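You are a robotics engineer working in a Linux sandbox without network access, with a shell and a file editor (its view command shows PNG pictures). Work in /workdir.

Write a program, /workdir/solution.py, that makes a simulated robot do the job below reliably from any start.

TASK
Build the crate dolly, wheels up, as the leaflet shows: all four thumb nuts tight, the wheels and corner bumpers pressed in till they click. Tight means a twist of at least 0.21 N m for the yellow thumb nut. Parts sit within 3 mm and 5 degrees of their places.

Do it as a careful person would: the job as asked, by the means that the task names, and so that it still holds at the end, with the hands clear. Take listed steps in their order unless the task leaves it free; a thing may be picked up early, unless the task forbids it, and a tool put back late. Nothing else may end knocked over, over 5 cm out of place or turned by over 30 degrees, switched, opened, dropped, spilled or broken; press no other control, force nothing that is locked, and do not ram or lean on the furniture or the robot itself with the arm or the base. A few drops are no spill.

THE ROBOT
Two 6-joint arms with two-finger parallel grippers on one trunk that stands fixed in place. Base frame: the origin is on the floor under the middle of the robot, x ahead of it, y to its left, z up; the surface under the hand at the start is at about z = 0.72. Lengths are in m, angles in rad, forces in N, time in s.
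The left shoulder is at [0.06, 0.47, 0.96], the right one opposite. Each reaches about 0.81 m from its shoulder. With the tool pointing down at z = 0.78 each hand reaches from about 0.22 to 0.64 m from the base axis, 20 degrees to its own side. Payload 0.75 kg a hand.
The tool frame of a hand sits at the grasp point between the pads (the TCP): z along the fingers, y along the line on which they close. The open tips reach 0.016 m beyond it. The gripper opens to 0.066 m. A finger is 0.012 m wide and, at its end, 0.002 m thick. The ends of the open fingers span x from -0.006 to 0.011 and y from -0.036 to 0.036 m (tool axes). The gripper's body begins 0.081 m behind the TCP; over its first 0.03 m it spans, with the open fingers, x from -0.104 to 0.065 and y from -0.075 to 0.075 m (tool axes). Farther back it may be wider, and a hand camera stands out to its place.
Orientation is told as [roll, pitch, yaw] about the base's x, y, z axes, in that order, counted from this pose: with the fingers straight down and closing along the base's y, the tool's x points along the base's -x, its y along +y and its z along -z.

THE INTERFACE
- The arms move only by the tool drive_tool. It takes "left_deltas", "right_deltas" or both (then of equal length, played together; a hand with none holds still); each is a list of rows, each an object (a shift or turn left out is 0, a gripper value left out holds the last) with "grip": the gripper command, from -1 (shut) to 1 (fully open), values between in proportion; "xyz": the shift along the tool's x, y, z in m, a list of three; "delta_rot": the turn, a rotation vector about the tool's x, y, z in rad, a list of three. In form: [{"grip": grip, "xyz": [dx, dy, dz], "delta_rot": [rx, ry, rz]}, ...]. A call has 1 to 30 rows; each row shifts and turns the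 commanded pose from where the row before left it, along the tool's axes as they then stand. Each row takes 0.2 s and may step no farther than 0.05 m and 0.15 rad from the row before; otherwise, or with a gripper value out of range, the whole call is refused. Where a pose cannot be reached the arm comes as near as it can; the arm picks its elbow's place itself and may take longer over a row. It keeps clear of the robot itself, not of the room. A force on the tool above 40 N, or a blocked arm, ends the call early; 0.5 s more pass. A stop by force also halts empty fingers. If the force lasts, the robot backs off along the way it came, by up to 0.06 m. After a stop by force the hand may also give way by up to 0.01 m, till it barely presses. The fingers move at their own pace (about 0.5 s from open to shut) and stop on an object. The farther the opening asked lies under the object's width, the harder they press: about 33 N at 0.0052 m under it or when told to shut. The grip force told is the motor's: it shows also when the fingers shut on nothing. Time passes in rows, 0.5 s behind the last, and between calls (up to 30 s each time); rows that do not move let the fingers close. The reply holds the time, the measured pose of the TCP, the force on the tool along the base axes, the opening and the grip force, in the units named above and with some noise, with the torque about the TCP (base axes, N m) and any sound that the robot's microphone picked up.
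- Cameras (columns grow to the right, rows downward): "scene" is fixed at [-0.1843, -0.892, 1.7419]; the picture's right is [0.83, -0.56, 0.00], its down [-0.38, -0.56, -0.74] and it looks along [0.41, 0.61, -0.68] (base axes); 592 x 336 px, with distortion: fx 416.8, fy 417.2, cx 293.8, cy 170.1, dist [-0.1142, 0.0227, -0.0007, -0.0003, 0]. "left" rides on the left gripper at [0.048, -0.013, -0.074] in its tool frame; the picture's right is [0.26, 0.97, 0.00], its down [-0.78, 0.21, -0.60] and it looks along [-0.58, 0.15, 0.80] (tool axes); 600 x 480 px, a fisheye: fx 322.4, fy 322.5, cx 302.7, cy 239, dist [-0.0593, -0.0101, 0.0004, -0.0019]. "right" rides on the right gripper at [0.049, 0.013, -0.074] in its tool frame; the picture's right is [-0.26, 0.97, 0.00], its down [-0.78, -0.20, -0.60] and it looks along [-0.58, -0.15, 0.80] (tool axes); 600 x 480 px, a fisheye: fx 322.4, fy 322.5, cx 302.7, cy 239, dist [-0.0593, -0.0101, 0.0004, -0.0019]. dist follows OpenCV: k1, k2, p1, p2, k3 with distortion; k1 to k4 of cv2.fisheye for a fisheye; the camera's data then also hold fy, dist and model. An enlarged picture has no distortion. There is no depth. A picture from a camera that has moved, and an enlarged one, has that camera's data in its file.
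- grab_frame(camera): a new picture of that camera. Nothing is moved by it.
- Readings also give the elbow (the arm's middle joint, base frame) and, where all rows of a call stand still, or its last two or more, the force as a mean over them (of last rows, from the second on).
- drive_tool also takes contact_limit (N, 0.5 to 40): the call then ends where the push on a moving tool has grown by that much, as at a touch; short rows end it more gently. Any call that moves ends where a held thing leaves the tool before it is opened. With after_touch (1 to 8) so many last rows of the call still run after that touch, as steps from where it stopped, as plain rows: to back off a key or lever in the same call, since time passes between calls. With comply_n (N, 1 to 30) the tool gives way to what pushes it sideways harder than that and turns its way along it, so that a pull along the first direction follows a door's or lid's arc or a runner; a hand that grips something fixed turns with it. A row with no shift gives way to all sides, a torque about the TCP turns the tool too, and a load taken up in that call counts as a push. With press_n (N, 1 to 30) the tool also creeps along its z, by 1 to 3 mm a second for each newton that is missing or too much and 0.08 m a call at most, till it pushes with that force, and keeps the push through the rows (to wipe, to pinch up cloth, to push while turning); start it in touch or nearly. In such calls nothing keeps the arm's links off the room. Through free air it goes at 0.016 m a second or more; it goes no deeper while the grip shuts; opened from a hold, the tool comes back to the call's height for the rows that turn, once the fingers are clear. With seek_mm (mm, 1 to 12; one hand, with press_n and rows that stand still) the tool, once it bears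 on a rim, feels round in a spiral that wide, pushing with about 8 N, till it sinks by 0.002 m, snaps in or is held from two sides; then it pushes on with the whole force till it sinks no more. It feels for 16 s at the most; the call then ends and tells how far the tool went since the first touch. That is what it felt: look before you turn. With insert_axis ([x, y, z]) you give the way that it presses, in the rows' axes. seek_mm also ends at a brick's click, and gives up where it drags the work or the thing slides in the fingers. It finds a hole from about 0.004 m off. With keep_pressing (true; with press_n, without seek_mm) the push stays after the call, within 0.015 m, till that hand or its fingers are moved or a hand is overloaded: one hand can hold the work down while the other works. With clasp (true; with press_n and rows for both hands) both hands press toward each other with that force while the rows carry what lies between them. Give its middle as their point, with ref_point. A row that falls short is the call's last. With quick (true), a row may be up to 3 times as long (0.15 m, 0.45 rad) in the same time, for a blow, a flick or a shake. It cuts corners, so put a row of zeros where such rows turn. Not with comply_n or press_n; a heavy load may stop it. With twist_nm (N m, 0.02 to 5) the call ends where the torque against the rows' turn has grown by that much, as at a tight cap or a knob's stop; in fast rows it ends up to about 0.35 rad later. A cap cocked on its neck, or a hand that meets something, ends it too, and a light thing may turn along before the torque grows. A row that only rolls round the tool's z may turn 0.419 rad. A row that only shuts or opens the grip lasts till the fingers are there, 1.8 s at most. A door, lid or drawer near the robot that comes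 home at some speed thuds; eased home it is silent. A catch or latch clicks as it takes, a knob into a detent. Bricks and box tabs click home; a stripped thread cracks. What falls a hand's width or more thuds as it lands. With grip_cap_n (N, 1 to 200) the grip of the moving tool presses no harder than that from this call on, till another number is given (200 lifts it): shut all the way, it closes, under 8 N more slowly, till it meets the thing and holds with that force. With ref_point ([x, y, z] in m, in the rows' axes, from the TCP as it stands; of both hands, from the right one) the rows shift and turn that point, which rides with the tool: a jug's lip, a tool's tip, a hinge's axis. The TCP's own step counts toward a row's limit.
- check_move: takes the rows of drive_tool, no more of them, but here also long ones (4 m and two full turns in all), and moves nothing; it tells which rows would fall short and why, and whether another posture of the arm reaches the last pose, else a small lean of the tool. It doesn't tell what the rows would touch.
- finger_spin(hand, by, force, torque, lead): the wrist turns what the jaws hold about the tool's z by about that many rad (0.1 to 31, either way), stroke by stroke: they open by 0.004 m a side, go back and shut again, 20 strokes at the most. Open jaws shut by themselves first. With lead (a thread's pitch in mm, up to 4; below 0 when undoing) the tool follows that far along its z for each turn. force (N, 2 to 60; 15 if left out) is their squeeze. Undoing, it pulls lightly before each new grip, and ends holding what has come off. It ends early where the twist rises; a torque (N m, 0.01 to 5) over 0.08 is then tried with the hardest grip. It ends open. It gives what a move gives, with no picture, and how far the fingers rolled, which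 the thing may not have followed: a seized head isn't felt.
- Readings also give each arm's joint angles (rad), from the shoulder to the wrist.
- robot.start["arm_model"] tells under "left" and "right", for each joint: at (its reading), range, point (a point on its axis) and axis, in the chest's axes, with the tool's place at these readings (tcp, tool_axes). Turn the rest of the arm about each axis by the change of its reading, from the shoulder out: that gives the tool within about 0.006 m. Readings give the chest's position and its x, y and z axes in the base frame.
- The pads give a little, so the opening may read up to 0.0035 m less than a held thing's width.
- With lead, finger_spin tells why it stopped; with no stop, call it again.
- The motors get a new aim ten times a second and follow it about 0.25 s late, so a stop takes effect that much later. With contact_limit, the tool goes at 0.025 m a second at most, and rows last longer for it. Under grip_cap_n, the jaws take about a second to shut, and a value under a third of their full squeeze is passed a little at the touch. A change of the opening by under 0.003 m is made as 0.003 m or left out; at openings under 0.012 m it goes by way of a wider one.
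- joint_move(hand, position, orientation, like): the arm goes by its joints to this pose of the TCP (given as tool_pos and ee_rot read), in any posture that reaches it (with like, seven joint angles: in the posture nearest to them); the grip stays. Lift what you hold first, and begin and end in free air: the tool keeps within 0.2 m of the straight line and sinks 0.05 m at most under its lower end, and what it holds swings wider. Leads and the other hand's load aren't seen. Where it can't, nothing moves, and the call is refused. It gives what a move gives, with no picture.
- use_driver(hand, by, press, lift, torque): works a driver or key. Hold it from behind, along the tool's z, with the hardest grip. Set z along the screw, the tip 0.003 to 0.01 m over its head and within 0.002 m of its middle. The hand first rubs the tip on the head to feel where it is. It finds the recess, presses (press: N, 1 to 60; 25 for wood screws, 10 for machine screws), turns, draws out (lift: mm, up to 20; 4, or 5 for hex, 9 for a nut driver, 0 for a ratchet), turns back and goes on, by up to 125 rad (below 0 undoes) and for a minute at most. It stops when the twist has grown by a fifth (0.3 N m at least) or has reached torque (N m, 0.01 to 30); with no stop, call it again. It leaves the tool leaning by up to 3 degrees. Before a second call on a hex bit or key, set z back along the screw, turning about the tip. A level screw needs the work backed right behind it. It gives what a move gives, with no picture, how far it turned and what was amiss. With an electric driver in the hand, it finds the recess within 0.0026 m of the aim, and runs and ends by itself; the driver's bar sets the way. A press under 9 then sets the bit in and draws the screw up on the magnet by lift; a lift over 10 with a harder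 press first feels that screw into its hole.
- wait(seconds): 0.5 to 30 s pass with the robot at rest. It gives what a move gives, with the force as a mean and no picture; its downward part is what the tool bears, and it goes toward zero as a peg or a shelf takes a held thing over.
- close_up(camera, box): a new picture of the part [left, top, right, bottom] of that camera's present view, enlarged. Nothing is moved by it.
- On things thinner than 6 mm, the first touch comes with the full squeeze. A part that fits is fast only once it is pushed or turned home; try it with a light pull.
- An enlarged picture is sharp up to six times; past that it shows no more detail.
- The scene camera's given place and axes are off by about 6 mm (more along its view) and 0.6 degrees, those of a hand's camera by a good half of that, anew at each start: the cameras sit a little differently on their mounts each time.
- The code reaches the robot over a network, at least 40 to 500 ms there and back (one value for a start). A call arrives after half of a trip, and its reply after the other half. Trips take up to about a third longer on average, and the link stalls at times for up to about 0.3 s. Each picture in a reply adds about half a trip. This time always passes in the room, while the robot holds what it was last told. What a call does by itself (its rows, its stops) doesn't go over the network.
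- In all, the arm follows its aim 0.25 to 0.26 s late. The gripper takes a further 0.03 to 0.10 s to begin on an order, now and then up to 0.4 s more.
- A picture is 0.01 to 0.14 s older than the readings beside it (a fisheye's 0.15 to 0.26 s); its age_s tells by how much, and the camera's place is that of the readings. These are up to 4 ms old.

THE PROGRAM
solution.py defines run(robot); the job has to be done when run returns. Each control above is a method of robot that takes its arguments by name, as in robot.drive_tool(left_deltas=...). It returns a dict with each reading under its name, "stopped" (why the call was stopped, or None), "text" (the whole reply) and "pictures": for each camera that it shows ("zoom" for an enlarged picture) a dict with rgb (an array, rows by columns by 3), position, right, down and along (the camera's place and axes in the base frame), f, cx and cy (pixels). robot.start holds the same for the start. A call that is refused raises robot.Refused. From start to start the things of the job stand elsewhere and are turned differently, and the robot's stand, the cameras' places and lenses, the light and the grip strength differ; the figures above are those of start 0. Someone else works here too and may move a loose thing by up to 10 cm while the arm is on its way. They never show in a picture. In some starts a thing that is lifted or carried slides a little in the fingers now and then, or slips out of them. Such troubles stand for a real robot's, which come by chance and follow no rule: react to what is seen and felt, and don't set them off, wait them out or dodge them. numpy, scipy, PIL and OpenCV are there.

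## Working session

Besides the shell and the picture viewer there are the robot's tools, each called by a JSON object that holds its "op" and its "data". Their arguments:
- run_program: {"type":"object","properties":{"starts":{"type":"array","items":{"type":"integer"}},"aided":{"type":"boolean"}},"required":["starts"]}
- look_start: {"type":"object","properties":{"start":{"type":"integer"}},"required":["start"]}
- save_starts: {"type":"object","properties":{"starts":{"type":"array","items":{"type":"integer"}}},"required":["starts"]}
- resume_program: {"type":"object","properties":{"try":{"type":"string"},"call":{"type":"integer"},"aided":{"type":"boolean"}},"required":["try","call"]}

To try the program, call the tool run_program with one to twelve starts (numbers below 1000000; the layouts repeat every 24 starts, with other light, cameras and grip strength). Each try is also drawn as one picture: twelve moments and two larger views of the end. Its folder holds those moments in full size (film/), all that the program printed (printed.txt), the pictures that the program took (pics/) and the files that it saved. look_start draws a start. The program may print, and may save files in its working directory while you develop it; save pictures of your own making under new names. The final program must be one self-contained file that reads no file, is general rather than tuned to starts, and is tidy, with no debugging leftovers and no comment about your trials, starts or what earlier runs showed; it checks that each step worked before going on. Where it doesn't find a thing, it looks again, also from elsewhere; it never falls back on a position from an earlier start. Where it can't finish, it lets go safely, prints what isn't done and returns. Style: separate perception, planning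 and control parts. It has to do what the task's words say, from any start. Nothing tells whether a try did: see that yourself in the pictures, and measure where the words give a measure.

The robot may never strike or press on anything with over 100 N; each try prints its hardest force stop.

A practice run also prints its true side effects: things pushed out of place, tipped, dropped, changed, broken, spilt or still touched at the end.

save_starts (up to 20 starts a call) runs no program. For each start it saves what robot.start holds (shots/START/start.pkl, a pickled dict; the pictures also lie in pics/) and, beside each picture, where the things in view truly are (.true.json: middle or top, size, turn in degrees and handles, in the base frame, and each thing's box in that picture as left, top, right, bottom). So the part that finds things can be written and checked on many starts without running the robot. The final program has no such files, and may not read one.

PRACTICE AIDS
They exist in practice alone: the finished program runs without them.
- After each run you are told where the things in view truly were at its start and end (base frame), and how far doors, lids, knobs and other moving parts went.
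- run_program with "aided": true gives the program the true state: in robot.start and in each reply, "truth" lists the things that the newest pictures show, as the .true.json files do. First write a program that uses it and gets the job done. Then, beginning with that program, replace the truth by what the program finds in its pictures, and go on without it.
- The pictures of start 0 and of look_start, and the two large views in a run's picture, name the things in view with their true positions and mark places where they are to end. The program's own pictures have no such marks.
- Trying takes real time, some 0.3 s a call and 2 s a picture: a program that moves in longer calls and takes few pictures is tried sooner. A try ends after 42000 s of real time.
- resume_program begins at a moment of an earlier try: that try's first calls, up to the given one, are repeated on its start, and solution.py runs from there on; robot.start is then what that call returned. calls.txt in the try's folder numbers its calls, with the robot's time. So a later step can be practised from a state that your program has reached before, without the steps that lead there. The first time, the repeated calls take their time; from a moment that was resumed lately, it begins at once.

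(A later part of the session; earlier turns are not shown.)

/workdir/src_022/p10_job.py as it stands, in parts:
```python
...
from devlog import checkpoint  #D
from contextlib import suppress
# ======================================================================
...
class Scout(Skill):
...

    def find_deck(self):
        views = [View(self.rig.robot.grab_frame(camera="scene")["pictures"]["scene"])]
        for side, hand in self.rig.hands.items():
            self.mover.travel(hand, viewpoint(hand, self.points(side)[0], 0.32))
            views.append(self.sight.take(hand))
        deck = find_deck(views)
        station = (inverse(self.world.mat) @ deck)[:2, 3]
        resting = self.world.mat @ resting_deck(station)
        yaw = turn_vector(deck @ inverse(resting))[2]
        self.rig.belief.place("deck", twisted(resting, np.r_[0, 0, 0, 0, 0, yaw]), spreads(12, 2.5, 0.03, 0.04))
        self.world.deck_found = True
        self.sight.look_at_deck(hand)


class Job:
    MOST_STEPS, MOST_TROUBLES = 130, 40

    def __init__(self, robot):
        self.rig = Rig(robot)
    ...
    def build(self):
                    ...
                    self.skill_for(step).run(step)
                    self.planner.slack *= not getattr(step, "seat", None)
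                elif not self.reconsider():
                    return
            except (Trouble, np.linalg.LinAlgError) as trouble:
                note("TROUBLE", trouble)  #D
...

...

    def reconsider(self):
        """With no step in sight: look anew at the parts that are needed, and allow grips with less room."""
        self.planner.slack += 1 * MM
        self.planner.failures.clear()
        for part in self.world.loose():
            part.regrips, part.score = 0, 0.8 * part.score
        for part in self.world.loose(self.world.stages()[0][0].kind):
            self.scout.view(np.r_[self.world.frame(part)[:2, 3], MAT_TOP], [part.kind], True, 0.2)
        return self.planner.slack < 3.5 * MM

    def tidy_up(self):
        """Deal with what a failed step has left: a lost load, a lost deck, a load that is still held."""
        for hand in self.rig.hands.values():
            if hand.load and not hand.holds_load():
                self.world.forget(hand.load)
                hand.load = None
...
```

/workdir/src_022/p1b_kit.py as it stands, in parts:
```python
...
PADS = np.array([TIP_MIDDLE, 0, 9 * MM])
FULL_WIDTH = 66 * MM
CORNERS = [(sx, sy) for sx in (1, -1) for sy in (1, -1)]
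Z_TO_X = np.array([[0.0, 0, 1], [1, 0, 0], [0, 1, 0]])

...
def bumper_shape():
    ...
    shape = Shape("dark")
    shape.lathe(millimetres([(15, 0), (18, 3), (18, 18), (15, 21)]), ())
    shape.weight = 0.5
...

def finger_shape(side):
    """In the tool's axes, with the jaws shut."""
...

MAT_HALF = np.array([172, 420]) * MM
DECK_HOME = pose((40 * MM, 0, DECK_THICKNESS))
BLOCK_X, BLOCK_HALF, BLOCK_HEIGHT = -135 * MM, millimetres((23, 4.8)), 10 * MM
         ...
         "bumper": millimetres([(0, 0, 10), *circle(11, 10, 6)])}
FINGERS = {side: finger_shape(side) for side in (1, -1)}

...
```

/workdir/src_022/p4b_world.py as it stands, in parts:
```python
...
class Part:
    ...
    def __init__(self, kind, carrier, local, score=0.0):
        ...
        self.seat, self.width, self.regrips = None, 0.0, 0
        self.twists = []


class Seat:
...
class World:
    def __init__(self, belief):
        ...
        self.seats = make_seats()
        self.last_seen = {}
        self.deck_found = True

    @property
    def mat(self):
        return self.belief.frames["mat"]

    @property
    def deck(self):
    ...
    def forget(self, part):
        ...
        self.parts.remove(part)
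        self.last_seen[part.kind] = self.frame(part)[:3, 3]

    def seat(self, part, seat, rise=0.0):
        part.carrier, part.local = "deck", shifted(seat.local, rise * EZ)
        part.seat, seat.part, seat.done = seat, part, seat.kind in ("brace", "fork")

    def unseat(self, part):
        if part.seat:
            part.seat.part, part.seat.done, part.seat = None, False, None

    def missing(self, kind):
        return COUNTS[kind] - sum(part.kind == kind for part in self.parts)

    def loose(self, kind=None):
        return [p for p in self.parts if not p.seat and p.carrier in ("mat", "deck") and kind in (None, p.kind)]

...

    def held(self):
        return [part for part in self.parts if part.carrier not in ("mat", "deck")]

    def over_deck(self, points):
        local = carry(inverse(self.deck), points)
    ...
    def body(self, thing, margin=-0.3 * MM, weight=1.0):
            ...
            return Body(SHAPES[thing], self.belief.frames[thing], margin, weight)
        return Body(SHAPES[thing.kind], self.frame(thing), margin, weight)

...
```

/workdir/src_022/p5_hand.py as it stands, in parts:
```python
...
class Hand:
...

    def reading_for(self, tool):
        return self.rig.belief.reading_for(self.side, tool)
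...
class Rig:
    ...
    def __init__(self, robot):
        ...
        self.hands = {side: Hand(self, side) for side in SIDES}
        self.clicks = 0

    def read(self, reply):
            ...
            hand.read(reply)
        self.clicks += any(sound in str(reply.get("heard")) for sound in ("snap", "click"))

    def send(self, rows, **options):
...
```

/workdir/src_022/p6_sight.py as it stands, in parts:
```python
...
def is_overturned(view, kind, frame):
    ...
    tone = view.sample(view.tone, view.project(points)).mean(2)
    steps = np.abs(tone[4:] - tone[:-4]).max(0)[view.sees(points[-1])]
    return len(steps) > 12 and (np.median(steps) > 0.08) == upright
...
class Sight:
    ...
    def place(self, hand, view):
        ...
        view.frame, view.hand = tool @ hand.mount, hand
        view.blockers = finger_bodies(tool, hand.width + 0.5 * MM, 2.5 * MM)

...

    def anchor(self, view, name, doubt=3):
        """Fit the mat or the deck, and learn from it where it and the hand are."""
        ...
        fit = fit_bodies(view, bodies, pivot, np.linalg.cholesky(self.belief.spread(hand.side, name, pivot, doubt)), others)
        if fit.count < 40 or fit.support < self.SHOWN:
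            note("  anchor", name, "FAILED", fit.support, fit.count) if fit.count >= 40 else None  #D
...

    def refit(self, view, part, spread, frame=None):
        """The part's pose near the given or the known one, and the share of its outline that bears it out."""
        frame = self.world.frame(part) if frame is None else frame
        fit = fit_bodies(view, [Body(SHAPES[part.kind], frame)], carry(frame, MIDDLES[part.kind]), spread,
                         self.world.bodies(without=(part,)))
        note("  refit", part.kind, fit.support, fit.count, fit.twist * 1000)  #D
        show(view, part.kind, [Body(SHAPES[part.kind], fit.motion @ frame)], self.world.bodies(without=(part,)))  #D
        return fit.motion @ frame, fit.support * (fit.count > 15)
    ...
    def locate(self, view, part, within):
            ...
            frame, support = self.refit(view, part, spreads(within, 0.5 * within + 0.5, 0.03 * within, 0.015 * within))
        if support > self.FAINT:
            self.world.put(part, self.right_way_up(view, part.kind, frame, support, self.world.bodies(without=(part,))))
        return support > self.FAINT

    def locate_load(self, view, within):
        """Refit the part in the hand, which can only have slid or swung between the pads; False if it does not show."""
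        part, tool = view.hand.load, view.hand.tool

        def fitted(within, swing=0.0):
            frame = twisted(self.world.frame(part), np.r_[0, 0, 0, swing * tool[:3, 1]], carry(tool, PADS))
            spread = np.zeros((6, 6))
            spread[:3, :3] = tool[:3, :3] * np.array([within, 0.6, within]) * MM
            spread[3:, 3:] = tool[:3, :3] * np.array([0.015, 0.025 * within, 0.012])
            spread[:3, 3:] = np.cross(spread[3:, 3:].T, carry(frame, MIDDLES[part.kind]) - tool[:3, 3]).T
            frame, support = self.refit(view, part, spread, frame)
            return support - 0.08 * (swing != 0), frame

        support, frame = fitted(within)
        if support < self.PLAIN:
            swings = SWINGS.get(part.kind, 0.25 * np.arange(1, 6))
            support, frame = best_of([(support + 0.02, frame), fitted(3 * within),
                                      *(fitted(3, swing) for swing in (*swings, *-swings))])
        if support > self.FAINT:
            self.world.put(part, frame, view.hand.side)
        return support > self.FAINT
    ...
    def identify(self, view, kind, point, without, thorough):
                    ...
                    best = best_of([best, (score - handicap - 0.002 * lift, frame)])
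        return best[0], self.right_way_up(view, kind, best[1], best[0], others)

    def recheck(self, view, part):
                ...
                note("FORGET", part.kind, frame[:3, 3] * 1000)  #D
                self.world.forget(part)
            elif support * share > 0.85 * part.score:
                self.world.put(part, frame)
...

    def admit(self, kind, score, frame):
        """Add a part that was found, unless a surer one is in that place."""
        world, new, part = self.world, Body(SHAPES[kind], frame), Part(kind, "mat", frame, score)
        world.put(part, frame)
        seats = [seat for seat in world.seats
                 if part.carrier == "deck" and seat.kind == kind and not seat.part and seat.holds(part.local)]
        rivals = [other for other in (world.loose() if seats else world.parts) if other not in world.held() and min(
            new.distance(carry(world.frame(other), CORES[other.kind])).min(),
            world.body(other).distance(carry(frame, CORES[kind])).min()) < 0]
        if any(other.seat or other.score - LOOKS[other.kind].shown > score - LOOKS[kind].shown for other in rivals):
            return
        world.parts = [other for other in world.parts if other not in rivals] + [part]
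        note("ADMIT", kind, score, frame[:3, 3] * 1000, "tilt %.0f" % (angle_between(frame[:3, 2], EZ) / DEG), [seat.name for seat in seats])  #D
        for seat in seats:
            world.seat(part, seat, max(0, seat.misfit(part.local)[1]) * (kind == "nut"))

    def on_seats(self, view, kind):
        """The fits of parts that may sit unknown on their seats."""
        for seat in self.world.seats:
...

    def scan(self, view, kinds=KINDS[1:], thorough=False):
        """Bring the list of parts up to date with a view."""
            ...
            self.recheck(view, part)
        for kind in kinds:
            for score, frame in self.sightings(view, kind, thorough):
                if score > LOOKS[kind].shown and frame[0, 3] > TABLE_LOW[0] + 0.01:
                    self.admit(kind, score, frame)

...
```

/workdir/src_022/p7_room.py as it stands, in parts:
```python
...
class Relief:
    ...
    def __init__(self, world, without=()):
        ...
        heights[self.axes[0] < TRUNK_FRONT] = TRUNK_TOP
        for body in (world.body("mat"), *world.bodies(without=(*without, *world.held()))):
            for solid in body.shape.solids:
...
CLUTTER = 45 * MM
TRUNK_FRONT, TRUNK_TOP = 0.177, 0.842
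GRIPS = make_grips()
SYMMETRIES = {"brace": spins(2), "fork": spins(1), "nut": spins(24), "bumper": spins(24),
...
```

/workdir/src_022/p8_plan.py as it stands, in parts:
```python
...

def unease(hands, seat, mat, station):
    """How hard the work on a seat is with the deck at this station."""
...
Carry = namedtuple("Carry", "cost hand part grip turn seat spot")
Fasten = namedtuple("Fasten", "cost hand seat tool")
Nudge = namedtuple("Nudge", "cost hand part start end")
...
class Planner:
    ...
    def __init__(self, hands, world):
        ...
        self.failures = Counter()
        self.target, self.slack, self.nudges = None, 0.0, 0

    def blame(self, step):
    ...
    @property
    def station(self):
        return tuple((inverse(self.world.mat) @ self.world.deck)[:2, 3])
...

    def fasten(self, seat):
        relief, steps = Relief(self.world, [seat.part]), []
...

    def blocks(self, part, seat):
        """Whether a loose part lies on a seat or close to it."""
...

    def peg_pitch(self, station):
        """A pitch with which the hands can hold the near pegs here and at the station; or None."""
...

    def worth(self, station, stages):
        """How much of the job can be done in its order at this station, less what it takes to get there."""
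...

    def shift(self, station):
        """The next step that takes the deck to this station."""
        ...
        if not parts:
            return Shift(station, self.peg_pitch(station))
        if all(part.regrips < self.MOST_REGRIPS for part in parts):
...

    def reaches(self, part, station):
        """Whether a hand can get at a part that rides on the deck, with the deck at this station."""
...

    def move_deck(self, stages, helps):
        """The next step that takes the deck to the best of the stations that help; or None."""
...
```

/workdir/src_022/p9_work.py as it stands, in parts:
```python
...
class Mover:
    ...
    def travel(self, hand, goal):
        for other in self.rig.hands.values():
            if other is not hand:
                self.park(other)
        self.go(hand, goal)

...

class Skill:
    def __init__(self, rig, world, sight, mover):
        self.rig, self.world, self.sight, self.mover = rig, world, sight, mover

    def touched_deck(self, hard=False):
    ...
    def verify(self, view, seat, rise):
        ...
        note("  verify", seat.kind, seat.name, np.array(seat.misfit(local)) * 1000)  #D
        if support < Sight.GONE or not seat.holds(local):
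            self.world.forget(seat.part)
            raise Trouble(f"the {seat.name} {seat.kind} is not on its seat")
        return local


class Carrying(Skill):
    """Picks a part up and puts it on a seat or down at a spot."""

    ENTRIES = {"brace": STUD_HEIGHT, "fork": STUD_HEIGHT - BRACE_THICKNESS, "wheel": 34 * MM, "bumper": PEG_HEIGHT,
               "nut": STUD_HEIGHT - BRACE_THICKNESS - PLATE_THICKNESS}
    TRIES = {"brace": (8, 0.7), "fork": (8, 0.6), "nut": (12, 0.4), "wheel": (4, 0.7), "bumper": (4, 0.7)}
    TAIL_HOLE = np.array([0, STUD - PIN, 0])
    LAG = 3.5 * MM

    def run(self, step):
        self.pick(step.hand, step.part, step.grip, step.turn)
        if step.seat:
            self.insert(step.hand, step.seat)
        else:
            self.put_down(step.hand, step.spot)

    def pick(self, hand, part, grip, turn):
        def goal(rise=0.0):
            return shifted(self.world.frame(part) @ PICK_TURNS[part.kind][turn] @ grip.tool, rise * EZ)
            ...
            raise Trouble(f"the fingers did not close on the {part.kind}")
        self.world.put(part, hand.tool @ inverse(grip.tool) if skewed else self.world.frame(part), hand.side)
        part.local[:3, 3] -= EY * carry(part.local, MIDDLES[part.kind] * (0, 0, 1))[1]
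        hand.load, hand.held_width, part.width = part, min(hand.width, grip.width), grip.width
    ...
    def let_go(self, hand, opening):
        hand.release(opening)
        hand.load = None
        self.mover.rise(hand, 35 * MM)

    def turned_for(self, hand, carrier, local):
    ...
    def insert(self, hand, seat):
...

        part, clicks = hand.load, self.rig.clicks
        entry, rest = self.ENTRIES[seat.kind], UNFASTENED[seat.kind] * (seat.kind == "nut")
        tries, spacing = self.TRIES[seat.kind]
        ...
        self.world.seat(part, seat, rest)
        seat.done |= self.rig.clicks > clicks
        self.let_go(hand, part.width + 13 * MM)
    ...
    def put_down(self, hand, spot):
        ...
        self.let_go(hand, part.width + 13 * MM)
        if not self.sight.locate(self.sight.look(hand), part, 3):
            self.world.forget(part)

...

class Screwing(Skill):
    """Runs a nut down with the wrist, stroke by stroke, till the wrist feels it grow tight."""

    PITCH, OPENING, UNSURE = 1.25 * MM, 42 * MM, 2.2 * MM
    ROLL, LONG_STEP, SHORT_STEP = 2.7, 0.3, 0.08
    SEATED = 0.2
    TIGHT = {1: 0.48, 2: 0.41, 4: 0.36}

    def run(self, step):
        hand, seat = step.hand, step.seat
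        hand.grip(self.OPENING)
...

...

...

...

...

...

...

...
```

View /workdir/tmp/a.png

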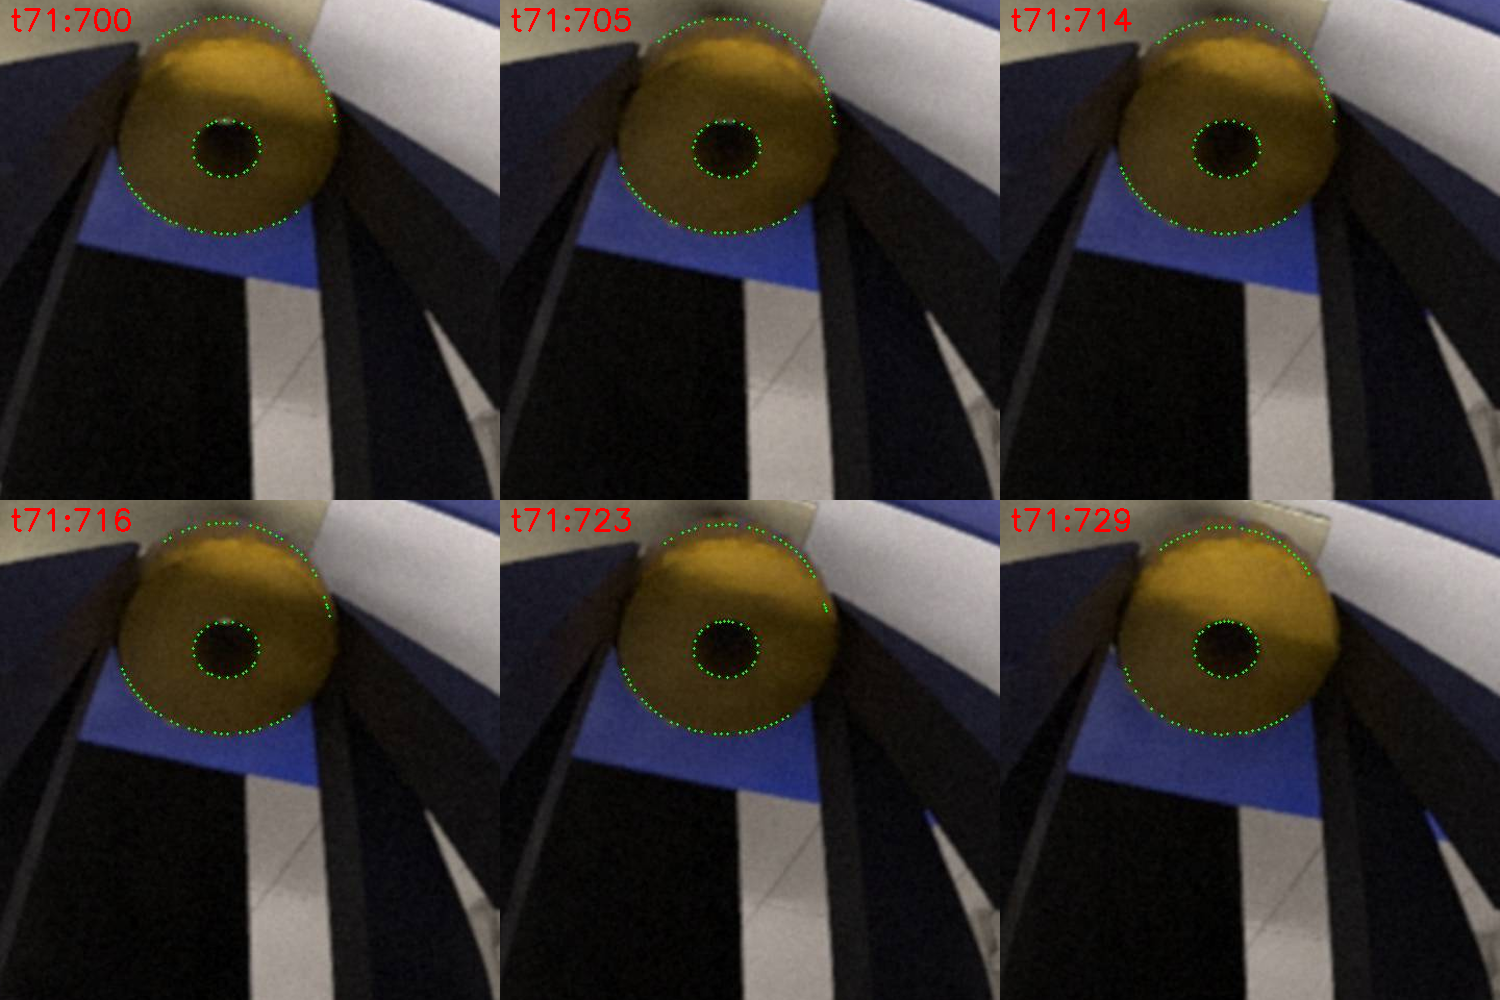

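```bash
cd /workdir/tmp; cp -r ../src ../src_022b 2>/dev/null; cat > e5.py <<'EOF'
from ed import *
# ---------------- kit
sub('p1b_kit.py','''def finger_shape(side):''','''def squeezed_bumper_shape():
    """A bumper as the jaws squash it, along its y."""
    shape = Shape("dark")
    shape.loft([circle(r, z) * (1.011, 0.906, 1) for r, z in BUMPER_PROFILE], ())
    return shape


def trunk_shape():
    """The beam between the shoulders, in the base frame."""
    shape = Shape(step=0.1)
    shape.box((0, -0.6, TRUNK_TOP - 0.04), (TRUNK_FRONT, 0.6, TRUNK_TOP))
    return shape


def finger_shape(side):''')
sub('p1b_kit.py','shape.lathe(millimetres([(15, 0), (18, 3), (18, 18), (15, 21)]), ())','shape.lathe(BUMPER_PROFILE, ())')
sub('p1b_kit.py','''MAT_HALF = np.array([172, 420]) * MM
''','''BUMPER_PROFILE = millimetres([(15, 0), (18, 3), (18, 18), (15, 21)])
MAT_HALF = np.array([172, 420]) * MM
''')
sub('p1b_kit.py','''FULL_WIDTH = 66 * MM
''','''FULL_WIDTH = 66 * MM
TRUNK_FRONT, TRUNK_TOP = 0.177, 0.842
''')
sub('p1b_kit.py','''FINGERS = {side''','''HELD_SHAPES = dict(SHAPES, bumper=squeezed_bumper_shape())
TRUNK = Body(trunk_shape(), np.eye(4), 9 * MM)
FINGERS = {side''')
sub('p7_room.py','''TRUNK_FRONT, TRUNK_TOP = 0.177, 0.842
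''','')
# ---------------- world
sub('p4b_world.py','''        self.twists = []

''','''        self.twists, self.tumbled = [], False

    @property
    def held(self):
        return self.carrier not in ("mat", "deck")

    @property
    def shape(self):
        return (HELD_SHAPES if self.held else SHAPES)[self.kind]

''')
sub('p4b_world.py','''        self.last_seen = {}
''','''        self.last_seen, self.dropped = {}, set()
''')
sub('p4b_world.py','''        self.last_seen[part.kind] = self.frame(part)[:3, 3]
''','''        self.last_seen[part.kind] = self.frame(part)[:3, 3]

    def lose(self, part):
        """Forget a part that may have fallen."""
        self.forget(part)
        self.dropped.add(part.kind)
''')
sub('p4b_world.py','''seat.kind in ("brace", "fork")

''','''seat.kind in ("brace", "fork")
        if not self.wants(part.kind):
            self.parts = [other for other in self.parts if other.seat or other.kind != part.kind]

    def wants(self, kind):
        return any(seat.kind == kind and not seat.part for seat in self.seats)

''')
sub('p4b_world.py','''        return [p for p in self.parts if not p.seat and p.carrier in ("mat", "deck") and kind in (None, p.kind)]''',
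'''        return [part for part in self.parts if not (part.seat or part.held) and kind in (None, part.kind)]''')
sub('p4b_world.py','''    def held(self):
        return [part for part in self.parts if part.carrier not in ("mat", "deck")]

''','')
sub('p4b_world.py','Body(SHAPES[thing.kind], self.frame(thing), margin, weight)','Body(thing.shape, self.frame(thing), margin, weight)')
sub('p7_room.py','world.bodies(without=(*without, *world.held()))','world.bodies(without=(*without, *(part for part in world.parts if part.held)))')
# ---------------- sight
sub('p6_sight.py','''    steps = np.abs(tone[4:]''','''    tone = (tone + np.roll(tone, 1, axis=1) + np.roll(tone, -1, axis=1)) / 3
    steps = np.abs(tone[4:]''')
sub('p6_sight.py','view.blockers = finger_bodies(tool, hand.width + 0.5 * MM, 2.5 * MM)','view.blockers = [*finger_bodies(tool, hand.width + 0.5 * MM, 2.5 * MM), TRUNK]')
between('p6_sight.py','    def anchor(self','        if fit.count < 40 or','''    def fit_carrier(self, view, name, doubt):
        seated = [part for part in self.world.parts if part.seat] if name == "deck" else []
        bodies = [self.world.body(name), *(self.world.body(part, weight=0.4) for part in seated)]
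        pivot = view.hand.tool[:3, 3]
        spread = np.linalg.cholesky(self.belief.spread(view.hand.side, name, pivot, doubt))
        return fit_bodies(view, bodies, pivot, spread, self.world.bodies(2.5 * MM, without=(name, *seated)))

    def anchor(self, view, name, doubt=3):
        """Fit the mat or the deck, and learn from it where it and the hand are."""
        hand, fit = view.hand, self.fit_carrier(view, name, doubt)
''')
sub('p6_sight.py','''    def refit(self, view''','''    def regain_deck(self, view, guess):
        """Fit the deck from a rough guess; if it does not show plainly there, the belief stays as it was."""
        frame, covariance = self.world.deck, self.belief.covariance.copy()
        self.belief.place("deck", guess, spreads(14, 2.5, 0.02, 0.1))
        for _ in range(2):
            fit = self.fit_carrier(view, "deck", 0)
            self.belief.place("deck", fit.motion @ self.world.deck, spreads(5, 2, 0.015, 0.03))
        note("  regain", fit.support, fit.count, twist_between(frame, self.world.deck) * 1000)  #D
        if fit.support > self.PLAIN and fit.count > 300:
            return self.anchor(view, "deck")
        self.belief.frames["deck"], self.belief.covariance = frame, covariance
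        return False

    def refit(self, view''')
sub('p6_sight.py','fit = fit_bodies(view, [Body(SHAPES[part.kind], frame)], carry','fit = fit_bodies(view, [Body(part.shape, frame)], carry')
sub('p6_sight.py','[Body(SHAPES[part.kind], fit.motion @ frame)]','[Body(part.shape, fit.motion @ frame)]')
sub('p6_sight.py','''        if support > self.FAINT:
            self.world.put(part, self.right_way_up(view, part.kind, frame, support, self.world.bodies(without=(part,))))
''','''        if part.tumbled:
            frame = self.right_way_up(view, part.kind, frame, support, self.world.bodies(without=(part,)))
        if support > self.FAINT:
            self.world.put(part, frame)
''')
between('p6_sight.py','    def locate_load(self','        if support < self.PLAIN:\n            swings','''    def locate_load(self, view, within):
        """Refit the part in the hand, which can only have slid or swung between the pads; False if it does not show.

        A nut's size tells its distance too poorly to correct that by a little.
        """
        part, tool = view.hand.load, view.hand.tool

        def fitted(within, swing=0.0, fixed_depth=False):
            frame = twisted(self.world.frame(part), np.r_[0, 0, 0, swing * tool[:3, 1]], carry(tool, PADS))
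            middle, spread = carry(frame, MIDDLES[part.kind]), np.zeros((6, 6))
            ray = unit(middle - view.eye)
            spread[:3, :3] = tool[:3, :3] * np.array([within, 0.6, within]) * MM
            spread[3:, 3:] = tool[:3, :3] * np.array([0.015, 0.025 * within, 0.012])
            spread[:3, 3:] = np.cross(spread[3:, 3:].T, middle - tool[:3, 3]).T
            spread[:3] -= 0.87 * fixed_depth * np.outer(ray, ray @ spread[:3])
            frame, support = self.refit(view, part, spread, frame)
            return support - 0.08 * (swing != 0), frame

        support, frame = fitted(within, fixed_depth=part.kind == "nut" and within < 3)
''')
sub('p6_sight.py','''        return best[0], self.right_way_up(view, kind, best[1], best[0], others)
''','''        score, frame = best
        return score, self.right_way_up(view, kind, frame, score, others) if kind in world.dropped else frame
''')
between('p6_sight.py','    def admit(self','        note("ADMIT"','''    def admit(self, kind, score, frame):
        """Add a part that was found, unless a surer one is in that place."""
        def clashes(other):
            there = world.frame(other)
            same = other.kind == kind and distance(*(carry(f, MIDDLES[kind]) for f in (frame, there))) < 15 * MM
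            return (same or Body(part.shape, frame).distance(carry(there, CORES[other.kind])).min() < 0
                    or world.body(other).distance(carry(frame, CORES[kind])).min() < 0)

        world, part = self.world, Part(kind, "mat", frame, score)
        world.put(part, frame)
        part.tumbled = kind in world.dropped
        seats = [seat for seat in world.seats
                 if part.carrier == "deck" and seat.kind == kind and not seat.part and seat.holds(part.local)]
        rivals = [other for other in (world.loose() if seats else world.parts) if not other.held and clashes(other)]
        if any(other.seat or other.score - LOOKS[other.kind].shown > score - LOOKS[kind].shown for other in rivals):
            return
        world.parts = [other for other in world.parts if other not in rivals] + [part]
''')
sub('p6_sight.py','''        for kind in kinds:
            for score, frame in self.sightings(view, kind, thorough):
                if score > LOOKS[kind].shown and frame[0, 3] > TABLE_LOW[0] + 0.01:
''','''        for kind in filter(self.world.wants, kinds):
            for score, frame in self.sightings(view, kind, thorough):
                if score > LOOKS[kind].shown and self.world.wants(kind) and self.is_on_table(kind, frame):
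''')
sub('p6_sight.py','''    def scan(self, view''','''    def is_on_table(self, kind, frame):
        lowest = carry(inverse(self.world.mat) @ frame, PART_POINTS[kind])[:, 2].min()
        return frame[0, 3] > TABLE_LOW[0] + 0.01 and lowest > -MAT_THICKNESS - 7 * MM

    def scan(self, view''')
# ---------------- hand
sub('p5_hand.py','self.clicks = 0','self.clicked = False')
sub('p5_hand.py','''        self.clicks += any(sound in str(reply.get("heard")) for sound in ("snap", "click"))
''','''        self.clicked |= any(sound in str(reply.get("heard")) for sound in ("snap", "click"))

    def heard_click(self):
        """Whether there was a click since this was last asked."""
        clicked, self.clicked = self.clicked, False
        return clicked
''')
# ---------------- work
sub('p9_work.py','''        if support < Sight.GONE or not seat.holds(local):
            self.world.forget(seat.part)''','''        if support < Sight.GONE or not seat.holds(local):
            self.world.lose(seat.part)''')
sub('p9_work.py','''        return local


class Carrying''','''        return local

    def reach_peg(self, hand, pitch):
        """Bring the open jaws round the near peg on the hand's side."""
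        def goal(rise):
            return self.world.deck @ shifted(peg_hold(hand, pitch), rise * EZ)

        hand.grip(self.PEG_OPENING)
        self.mover.go(hand, within_reach(hand.chain, goal(HOVER)))
        self.sight.look_at_deck(hand)
        hand.move(goal(16 * MM), step=0.008)
        self.sight.look_at_deck(hand)
        hand.settle(goal(14 * MM), within=1.2 * MM, tries=3)
        hand.move(goal(0), step=0.004)
        hand.settle(goal(0), within=1 * MM, tries=2)

    def holds_peg(self, hand):
        return abs(hand.width - self.PEG_WIDTH) < 3 * MM


class Carrying''')
sub('p9_work.py','''class Skill:
''','''class Skill:
    PEG_WIDTH, PEG_OPENING = 11.4 * MM, 30 * MM

''')
between('p9_work.py','    def reach(self, hand, hold):','    def station(self','')
sub('p9_work.py','TILT, PEG_WIDTH, OPENING = 0.11, 11.4 * MM, 30 * MM','TILT = 0.11')
sub('p9_work.py','self.reach(hand, peg_hold(hand, step.pitch))','self.reach_peg(hand, step.pitch)')
sub('p9_work.py','if any(abs(hand.width - self.PEG_WIDTH) > 3 * MM for hand in hands):','if not all(map(self.holds_peg, hands)):')
sub('p9_work.py','for hand in holds}, 1, self.OPENING)','for hand in holds}, 1, self.PEG_OPENING)')
sub('p9_work.py','''        self.world.put(part, hand.tool @ inverse(grip.tool) if skewed else self.world.frame(part), hand.side)
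''','''        self.world.put(part, (hand.tool if skewed else goal()) @ inverse(grip.tool), hand.side)
''')
sub('p9_work.py','''        hand.release(opening)
        hand.load = None
        self.mover.rise(hand, 35 * MM)
''','''        height = 52 * MM if hand.load and hand.load.kind == "wheel" else 35 * MM
        hand.release(opening)
        hand.load = None
        self.mover.rise(hand, height)
''')
sub('p9_work.py','''        part, clicks = hand.load, self.rig.clicks
''','''        part, self.rig.clicked = hand.load, False
''')
sub('p9_work.py','seat.done |= self.rig.clicks > clicks','seat.done |= seat.kind in PRESS_OPENINGS and self.rig.heard_click()')
sub('p9_work.py','''        if not self.sight.locate(self.sight.look(hand), part, 3):
            self.world.forget(part)''','''        if not self.sight.locate(self.sight.look(hand), part, 3):
            self.world.lose(part)''')
sub('p9_work.py','''        self.world.forget(part)
        self.let_go(hand, part.width + 13 * MM)''','''        self.world.lose(part)
        self.let_go(hand, part.width + 13 * MM)''')
between('p9_work.py','class Screwing(Skill):','    def measure(self','''class Screwing(Skill):
    """Runs a nut down with the wrist, stroke by stroke, till the wrist feels it grow tight."""

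    PITCH, OPENING, UNSURE = 1.25 * MM, 42 * MM, 2.2 * MM
    ROLL, LONG_STEP, SHORT_STEP = 2.7, 0.3, 0.08
    SEATED = 0.2
    TIGHT = {1: 0.48, 2: 0.41, 4: 0.36, 7: 0.31}

    def run(self, step):
        hand, seat = step.hand, step.seat
        hand.grip(self.OPENING)
        self.mover.hover(hand, self.tool(hand, seat, -self.ROLL, HOVER))
        with self.steadying(hand.other, step.peg_pitch):
            self.run_home(hand, seat)

    @contextmanager
    def steadying(self, helper, pitch):
        """Meanwhile the other hand keeps the deck from turning, if it can get at a peg."""
        self.steadied = False
        if pitch is not None:
            self.reach_peg(helper, pitch)
            helper.grip(0)
            self.steadied = self.holds_peg(helper)
            note("  steadied", helper.width * 1000, helper.force)  #D
            self.touched_deck()
        try:
            yield
        finally:
            if pitch is not None:
                note("  helper", helper.width * 1000, helper.force, helper.miss(self.world.deck @ peg_hold(helper, pitch)) * 1000)  #D
                helper.release(self.PEG_OPENING)
                self.mover.rise(helper, 35 * MM)
                self.touched_deck()

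    def run_home(self, hand, seat):
        self.measure(hand, seat)
        hand.move(self.tool(hand, seat, -self.ROLL, 14 * MM), step=0.01)
        height, stalls = self.measure(hand, seat), 0
        hand.settle(self.tool(hand, seat, -self.ROLL, 12 * MM), within=1.5 * MM, weights=(1, 1, 0.4), tries=3)
        hand.move(self.tool(hand, seat, -self.ROLL), step=0.004)
        while stalls < 3 and not self.stroke(hand, seat, height):
            hand.settle(self.tool(hand, seat, self.ROLL), within=2.5 * MM, turn_within=0.2, tries=2)
            hand.follow(self.turning(hand, seat, self.ROLL, -self.ROLL), quick=True)
            before, height = height, self.measure(hand, seat)
            stalls += before - height < 0.25 * self.PITCH
        self.mover.rise(hand, 35 * MM)
        seat.leeway += 0.5 * MM
        if stalls == 3 or self.measure(hand, seat) > 1.8 * MM + seat.leeway:
            seat.part.twists = []
            raise Trouble(f"the {seat.name} nut does not run home")
        seat.done = True

''')
sub('p9_work.py','self.touched_deck(hard=roll < self.ROLL)','self.touched_deck(hard=roll < self.ROLL and not self.steadied)')
sub('p9_work.py','''"""Turn by feel to the end of the stroke, bearing down so that the deck stays; tells whether it is tight."""''',
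'''"""Turn by feel to the end of the stroke, bearing down on a deck that is not held; tells whether it is tight."""''')
sub('p9_work.py','''            hand.follow([self.tool(hand, seat, roll, -1 * MM)], free=False, force=-(10 + 8 * ramp(turned, 0.01, 0.05)) * EZ)
''','''            weight = 4 if self.steadied else 10 + 8 * ramp(turned, 0.01, 0.05)
            hand.follow([self.tool(hand, seat, roll, -1 * MM)], free=False, force=-weight * EZ)
''')
sub('p9_work.py','            if twists[-1] > self.SEATED:\n','            if twists[-1] > self.SEATED and not self.steadied:\n')
between('p9_work.py','        hand.move(goal(0), step=0.003, free=False)\n        clicks =','        hand.move(goal(0), step=0.01, free=False)','''        clicked_before = self.rig.heard_click()
        hand.move(goal(0), step=0.003, free=False)
        for force in self.FORCES:
            hand.follow([goal(0)], free=False, force=-force * self.world.deck[:3, 2], point=(TIP_MIDDLE, 0, TIP))
            note("  press", force, hand.force, hand.torque, "miss", hand.miss(goal(0), (TIP_MIDDLE, 0, TIP)) * 1000, int(self.rig.clicked))  #D
            if self.rig.clicked or hand.force[2] > self.MOST_FORCE:
                break
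        seat.done = self.rig.heard_click() or clicked_before
''')
sub('p9_work.py','from contextlib import suppress','from contextlib import contextmanager, suppress')
sub('p5_hand.py','''    def reading_for(self, tool):''','''    @property
    def other(self):
        return next(hand for hand in self.rig.hands.values() if hand is not self)

    def reading_for(self, tool):''')
sub('p9_work.py','''        for other in self.rig.hands.values():
            if other is not hand:
                self.park(other)
''','''        self.park(hand.other)
''')
# ---------------- plan
sub('p8_plan.py','"cost hand seat tool"','"cost hand seat tool peg_pitch"')
sub('p8_plan.py','''def unease(hands''','''def peg_pitch(hands, decks):
    """A pitch with which these hands can hold their pegs with the deck at these poses; or None."""
    for pitch in (8, 0, -8, -15, -22):
        tools = [(hand, deck @ peg_hold(hand, pitch)) for hand in hands for deck in decks]
        if all(clear_of_trunk(hand, tool) and strain(hand.chain, tool, 2 * MM) < np.inf for hand, tool in tools):
            return pitch


def unease(hands''')
between('p8_plan.py','    def peg_pitch(self, station):','    def worth(','''    def shifting_pitch(self, station):
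        return peg_pitch(self.hands.values(), (self.world.deck, self.world.mat @ resting_deck(station)))

''')
s=open('/workdir/src/p8_plan.py').read().replace('self.peg_pitch(','self.shifting_pitch('); open('/workdir/src/p8_plan.py','w').write(s)
between('p8_plan.py','    def fasten(self, seat):','    def blocks(self','''    def spin(self, hand, seat):
        """Turning a nut, best with the other hand on a peg that is far enough from it."""
        costs = strain(hand.chain, self.world.deck @ seat.local @ SPINNING_POSES)
        apart = seat.local[1, 3] * hand.chain.shoulder[1] > 0
        pitch = peg_pitch([hand.other], [self.world.deck]) if apart else None
        return Fasten(costs.min() + (pitch is None) + self.failures[seat, hand], hand, seat, None, pitch)

    def press(self, hand, seat):
        """Pressing a part home, best so that the push does not load the weak joint of the forearm."""
        tools = self.world.deck @ pose(seat.local[:3, 3]) @ PRESSING_POSES[seat.kind]
        costs = pose_costs(hand, seat.kind, tools, finger_points(PRESS_OPENINGS[seat.kind]), Relief(self.world, [seat.part]))
        for k in np.flatnonzero(np.isfinite(costs)):
            costs[k] += (hand.chain.jacobian(hand.chain.solve(tools[k]))[2, 3] / 0.015) ** 2
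        return Fasten(costs.min() + self.failures[seat, hand], hand, seat, PRESSING_POSES[seat.kind][costs.argmin()], None)

    def fasten(self, seat):
        return cheapest((self.spin if seat.kind == "nut" else self.press)(hand, seat) for hand in self.hands.values())

''')
sub('p8_plan.py','''        self.target, self.slack, self.nudges = None, 0.0, 0
''','''        self.target, self.nudges, self.impasses, self.may_improvise = None, 0, 0, False

    @property
    def slack(self):
        return min(self.impasses, 3) * MM

    def relent(self):
        """With no step in sight: forgive what has failed, and allow grips with less room."""
        self.impasses += 1
        self.may_improvise = self.impasses > 1
        self.failures.clear()
        for part in self.world.loose():
            part.regrips = 0
''')
between('p8_plan.py','    def shift(self, station):','    def reaches(','''    def shift(self, station, parts):
        """The next step that takes the deck to this station, with these parts in its way."""
        self.target = station
        if not parts:
            return Shift(station, self.shifting_pitch(station))
        if all(part.regrips < self.MOST_REGRIPS for part in parts):
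            return cheapest(self.put_away(part, (self.station, station)) for part in parts)

''')
between('p8_plan.py','    def move_deck(self',None,'''    def can_shift(self, station):
        return distance(station, self.station) > NEAR_STATION and self.shifting_pitch(station) is not None

    def move_deck(self, stages, helps):
        """The next step that takes the deck to the best of the stations that help; or None."""
        stations = [station for station in STATIONS
                    if self.failures[station,] < 2 and helps(station) and self.can_shift(station)]
        stuck = {part for part in self.world.loose() if part.regrips >= self.MOST_REGRIPS}
        for station in sorted(stations, key=lambda station: -self.worth(station, stages)):
            parts = self.in_the_way(station)
            step = stuck.isdisjoint(parts) and self.shift(station, parts)
            if step:
                return step
            stuck.update(parts if stuck.isdisjoint(parts) else ())
        self.target = None

    def make_room(self, kind):
        """A step that takes a close neighbour away from a part of this kind; or None."""
        def crowds(other, part):
            points = carry(self.world.frame(part), PART_POINTS[kind])
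            return other is not part and self.world.body(other).distance(points).min() < 25 * MM

        return cheapest(self.put_away(other, (self.station,) * 2) for other in self.world.loose()
                        if any(crowds(other, part) for part in self.world.loose(kind)))

    def improvise(self, stages):
        """Once for each impasse: change something, so that a step may open up."""
        def serves(station):
            return any(unease(self.hands, seat, self.world.mat, station) < self.EASY for seat in stages[0])

        if self.may_improvise:
            self.may_improvise = False
            return self.impasses % 2 == 0 and self.make_room(stages[0][0].kind) or self.move_deck(stages, serves)

    def next_step(self, stages):
        """The next step towards the open seats, given stage by stage; or None if there is none."""
        def eases_work(station):
            return any(unease(self.hands, seat, self.world.mat, station) < min(self.EASY - 0.2, cost - 0.4)
                       for seat, cost in costs.items())

        def fetches_part(station):
            return any(self.reaches(part, station) and not self.reaches(part, self.station)
                       for part in self.world.loose(stages[0][0].kind) if part.carrier == "deck")

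        step = self.target and self.can_shift(self.target) and self.shift(self.target, self.in_the_way(self.target))
        if step:
            return step
        self.target = None
        costs = {seat: unease(self.hands, seat, self.world.mat, self.station) for seat in stages[0]}
        return (self.work([seat for seat in stages[0] if costs[seat] < self.EASY])
                or self.move_deck(stages, eases_work)
                or self.work([seat for seat in stages[0] if costs[seat] < np.inf])
                or self.move_deck(stages, fetches_part)
                or self.improvise(stages))
''')
# ---------------- job
between('p10_job.py','    def find_deck(self):','class Job:','''    def find_deck(self):
        """Look for the deck from above: near where it was, and then wherever its colour shows."""
        views = [View(self.rig.robot.grab_frame(camera="scene")["pictures"]["scene"])]
        self.world.deck_found = True
        for side, hand in self.rig.hands.items():
            self.mover.travel(hand, viewpoint(hand, self.points(side)[0], 0.3))
            views.append(self.sight.take(hand))
            self.sight.anchor(views[-1], "mat")
            if self.sight.regain_deck(views[-1], self.world.deck):
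                return
        deck = find_deck(views)
        resting = self.world.mat @ resting_deck((inverse(self.world.mat) @ deck)[:2, 3])
        guess = twisted(resting, np.r_[0, 0, 0, 0, 0, turn_vector(deck @ inverse(resting))[2]])
        if not self.sight.regain_deck(views[-1], guess):
            raise Trouble("the deck does not show")


''')
sub('p10_job.py','MOST_STEPS, MOST_TROUBLES = 130, 40','MOST_STEPS, MOST_TROUBLES, MOST_IMPASSES = 150, 40, 6')
sub('p10_job.py','''                    self.planner.slack *= not getattr(step, "seat", None)
                elif not self.reconsider():
                    return
''','''                    self.planner.impasses *= not getattr(step, "seat", None)
                elif self.planner.impasses < self.MOST_IMPASSES:
                    self.reconsider()
                else:
                    return
''')
between('p10_job.py','    def reconsider(self):','    def tidy_up(','''    def reconsider(self):
        """With no step in sight: look anew, in turn at the parts that are needed and at the whole table."""
        self.planner.relent()
        self.searches.clear()
        if self.planner.impasses % 2:
            for part in self.world.loose():
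                part.score *= 0.8
            for part in self.world.loose(self.world.stages()[0][0].kind):
                self.scout.view(np.r_[self.world.frame(part)[:2, 3], MAT_TOP], [part.kind], True, 0.2)
        else:
            for part in self.world.loose():
                self.world.forget(part)
            self.scout.survey()

''')
sub('p10_job.py','                self.world.forget(hand.load)','                self.world.lose(hand.load)')
s=open('/workdir/build.py').read().replace('from contextlib import suppress','from contextlib import contextmanager, suppress'); open('/workdir/build.py','w').write(s)
EOF
python3 e5.py; grep -n "slack\|\.clicks\|held()" ../src/p10_job.py ../src/p6_sight.py ../src/p9_work.py | cut -c1-160; grep -n "slack\|peg_pitch" t_stuck.py t_why.py t_plan2.py | cut -c1-200
```

```text
../src/p9_work.py:114:            if pose_costs(hand, part.kind, goal()[None], grip.fingers, relief, slack=4 * MM)[0] == np.inf:
../src/p9_work.py:148:                           [Grip(inverse(part.local), part.width)], slack=4 * MM)[0]
../src/p9_work.py:234:        return seat.holds(self.on_deck(hand.load), slack=1.8)
t_why.py:5:    f=w.frame(part); print('part',part.kind,f[:3,3]*1000,'z axis',f[:3,2]*100,'y axis',f[:3,1]*100,'score',part.score,'regrips',part.regrips,'slack',P.slack)
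```

```bash
cd /workdir/tmp; cat > e6.py <<'EOF'
from ed import *
sub('p8_plan.py','''        pitch = peg_pitch([hand.other], [self.world.deck]) if apart else None
''','''        pitch = peg_pitch([hand.other], [self.world.deck]) if apart and self.failures[seat, hand] < 2 else None
''')
sub('p9_work.py','            part.score *= 0.8\n','            part.score, part.tumbled = 0.8 * part.score, True\n')
sub('p10_job.py','''        self.planner.relent()
        self.searches.clear()
''','''        self.planner.relent()
''')
sub('p10_job.py','''                self.world.forget(part)
            self.scout.survey()''','''                self.world.forget(part)
            self.searches.clear()
            self.scout.survey()''')
s=open('t_fake.py').read()
s=s.replace(".011 if isinstance(st,Shift) else",".011 if isinstance(st,Shift) or k!=st.hand.side else").replace("st.seat.kind=='nut' and s.w[k]<.03","st.seat.kind=='nut' and s.w[k]<.03 and k==st.hand.side").replace("s.w[k]=(row['grip']+1)/2*.066; s.tw=0","s.w[k]=(row['grip']+1)/2*.066; s.tw=0")
open('t_fake.py','w').write(s)
s=open('off.py').read()
if 'def upgrade' not in s:
    s=s.replace("def views(","""def upgrade(job):
    for p in job.world.parts: p.__dict__.setdefault('tumbled',False)
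    job.world.__dict__.setdefault('dropped',set()); job.rig.__dict__.setdefault('clicked',False)
    job.planner.__dict__.setdefault('impasses',round(job.planner.__dict__.pop('slack',0)*1000)); job.planner.__dict__.setdefault('may_improvise',False)
    return job
def views(""").replace("job=pickle.load(open(d+'/s%04d.pkl'%k,'rb'))","job=upgrade(pickle.load(open(d+'/s%04d.pkl'%k,'rb')))")
    open('off.py','w').write(s)
EOF
python3 e6.py; cat t_stuck.py; time python3 t_fake.py 0 10 18; grep -c steadied fake.txt; grep "STEP fasten.*nut\|steadied" fake.txt
```

```text
import sys,pickle,glob; sys.path.insert(0,'/workdir/src')
from p10_job import *
np.set_printoptions(precision=0,suppress=True,linewidth=200)
def last(run,n=None):
    f=sorted(glob.glob(f'/workdir/runs/{run}/s*.pkl'))[-1] if n is None else f'/workdir/runs/{run}/s{n:04d}.pkl'
    return pickle.load(open(f,'rb'))
if __name__=='__main__':
  for a in sys.argv[1:]:
    a=a.split(':'); job=last(a[0],int(a[1]) if len(a)>1 else None); w=job.world; P=job.planner
    print(a,'mat',w.mat[:2,3]*1000,'station',np.array(P.station)*1000,'target',P.target,'open',[(s.kind,s.name,bool(s.part)) for s in w.stages()[0]])
    print('  ',' '.join('%s%s%s%s'%(p.kind[:2],p.carrier[0],(p.local[:3,3]*1000).round().astype(int).tolist(),'r%d'%p.regrips if p.regrips else '') for p in w.loose()).replace(', ',','))
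    st=P.next_step(w.stages()); print('   ->',describe(st))
The dolly is built.
0 calls 980 time 1623 troubles 0
The dolly is built.
10 calls 1073 time 1818 troubles 0
0Traceback (most recent call last):
  File "/workdir/tmp/t_fake.py", line 54, in <module>
    for a in sys.argv[1:]: go(int(a))
                           ~~^^^^^^^^
  File "/workdir/tmp/t_fake.py", line 53, in go
    job.build(); job.finish(); print(lay,'calls',R._n,'time %.0f'%R._time,'troubles',job.troubles)
    ~~~~~~~~~^^
  File "/workdir/src/p10_job.py", line 104, in build
    self.reconsider()
    ~~~~~~~~~~~~~~~^^
  File "/workdir/src/p10_job.py", line 130, in reconsider
    self.scout.survey()
    ~~~~~~~~~~~~~~~~~^^
  File "/workdir/src/p10_job.py", line 34, in survey
    self.view(point)
    ~~~~~~~~~^^^^^^^
  File "/workdir/src/p10_job.py", line 27, in view
    self.sight.scan(view, kinds, thorough)
    ~~~~~~~~~~~~~~~^^^^^^^^^^^^^^^^^^^^^^^
  File "/workdir/src/p6_sight.py", line 397, in scan
    for score, frame in self.sightings(view, kind, thorough):
                        ~~~~~~~~~~~~~~^^^^^^^^^^^^^^^^^^^^^^
  File "/workdir/src/p6_sight.py", line 379, in sightings
    for point in self.patches(view, kind):
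                 ~~~~~~~~~~~~^^^^^^^^^^^^
  File "/workdir/src/p6_sight.py", line 275, in patches
    grid, _, contrast = self.from_above(view, kind)
                        ~~~~~~~~~~~~~~~^^^^^^^^^^^^
  File "/workdir/src/p6_sight.py", line 264, in from_above
    middle = np.clip(view.eye[:2], TABLE_LOW, TABLE_HIGH)
                     ^^^^^^^^
AttributeError: 'tuple' object has no attribute 'eye'

real	0m31.045s
user	0m26.402s
sys	0m4.697s
```

```bash
cd /workdir/tmp; grep "STEP\|TROUB" fake.txt | cut -c1-150; python3 t_plan.py 18
```

```text
2 STEP carry left brace [-135.  172.   10.] grip 2 cost 1.8 to near
25 STEP carry left nut [-193.9  135.6   -6.4] grip 0 cost 0.0 to ('mat', array([-100.,  330.,    0.]))
42 STEP carry left brace [-135. -172.   10.] grip 4 cost 3.7 to ('deck', array([-12.,  40.,   4.]))
58 STEP Shift(station=(-0.094, -0.011), pitch=8)
83 STEP carry left brace [-12.  40.   4.] grip 2 cost 2.1 to far
106 STEP carry left fork [ 70.8 258.    1.4] grip 1 cost 0.1 to far left
129 STEP carry right fork [ -54.6 -258.5    0.6] grip 2 cost 0.6 to far right
153 STEP carry right fork [  72.2 -258.3    0.1] grip 2 cost 1.8 to near right
176 STEP None
176 STEP NoneTraceback (most recent call last):
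  File "/workdir/tmp/t_plan.py", line 48, in <module>
    a=a.split(':'); sim(int(a[0]),OFF[int(a[1])] if len(a)>1 else None)
                    ~~~^^^^^^^^^^^^^^^^^^^^^^^^^^^^^^^^^^^^^^^^^^^^^^^^
  File "/workdir/tmp/t_plan.py", line 35, in sim
    elif isinstance(st,Fasten): st.seat.done=True; out.append('f%s%d'%(st.hand.side[0],round(lean(w.deck@st.tool))))
                                                                                                  ~~~~~~^~~~~~~~
ValueError: matmul: Input operand 1 does not have enough dimensions (has 0, gufunc core with signature (n?,k),(k,m?)->(n?,m?) requires 1)
```

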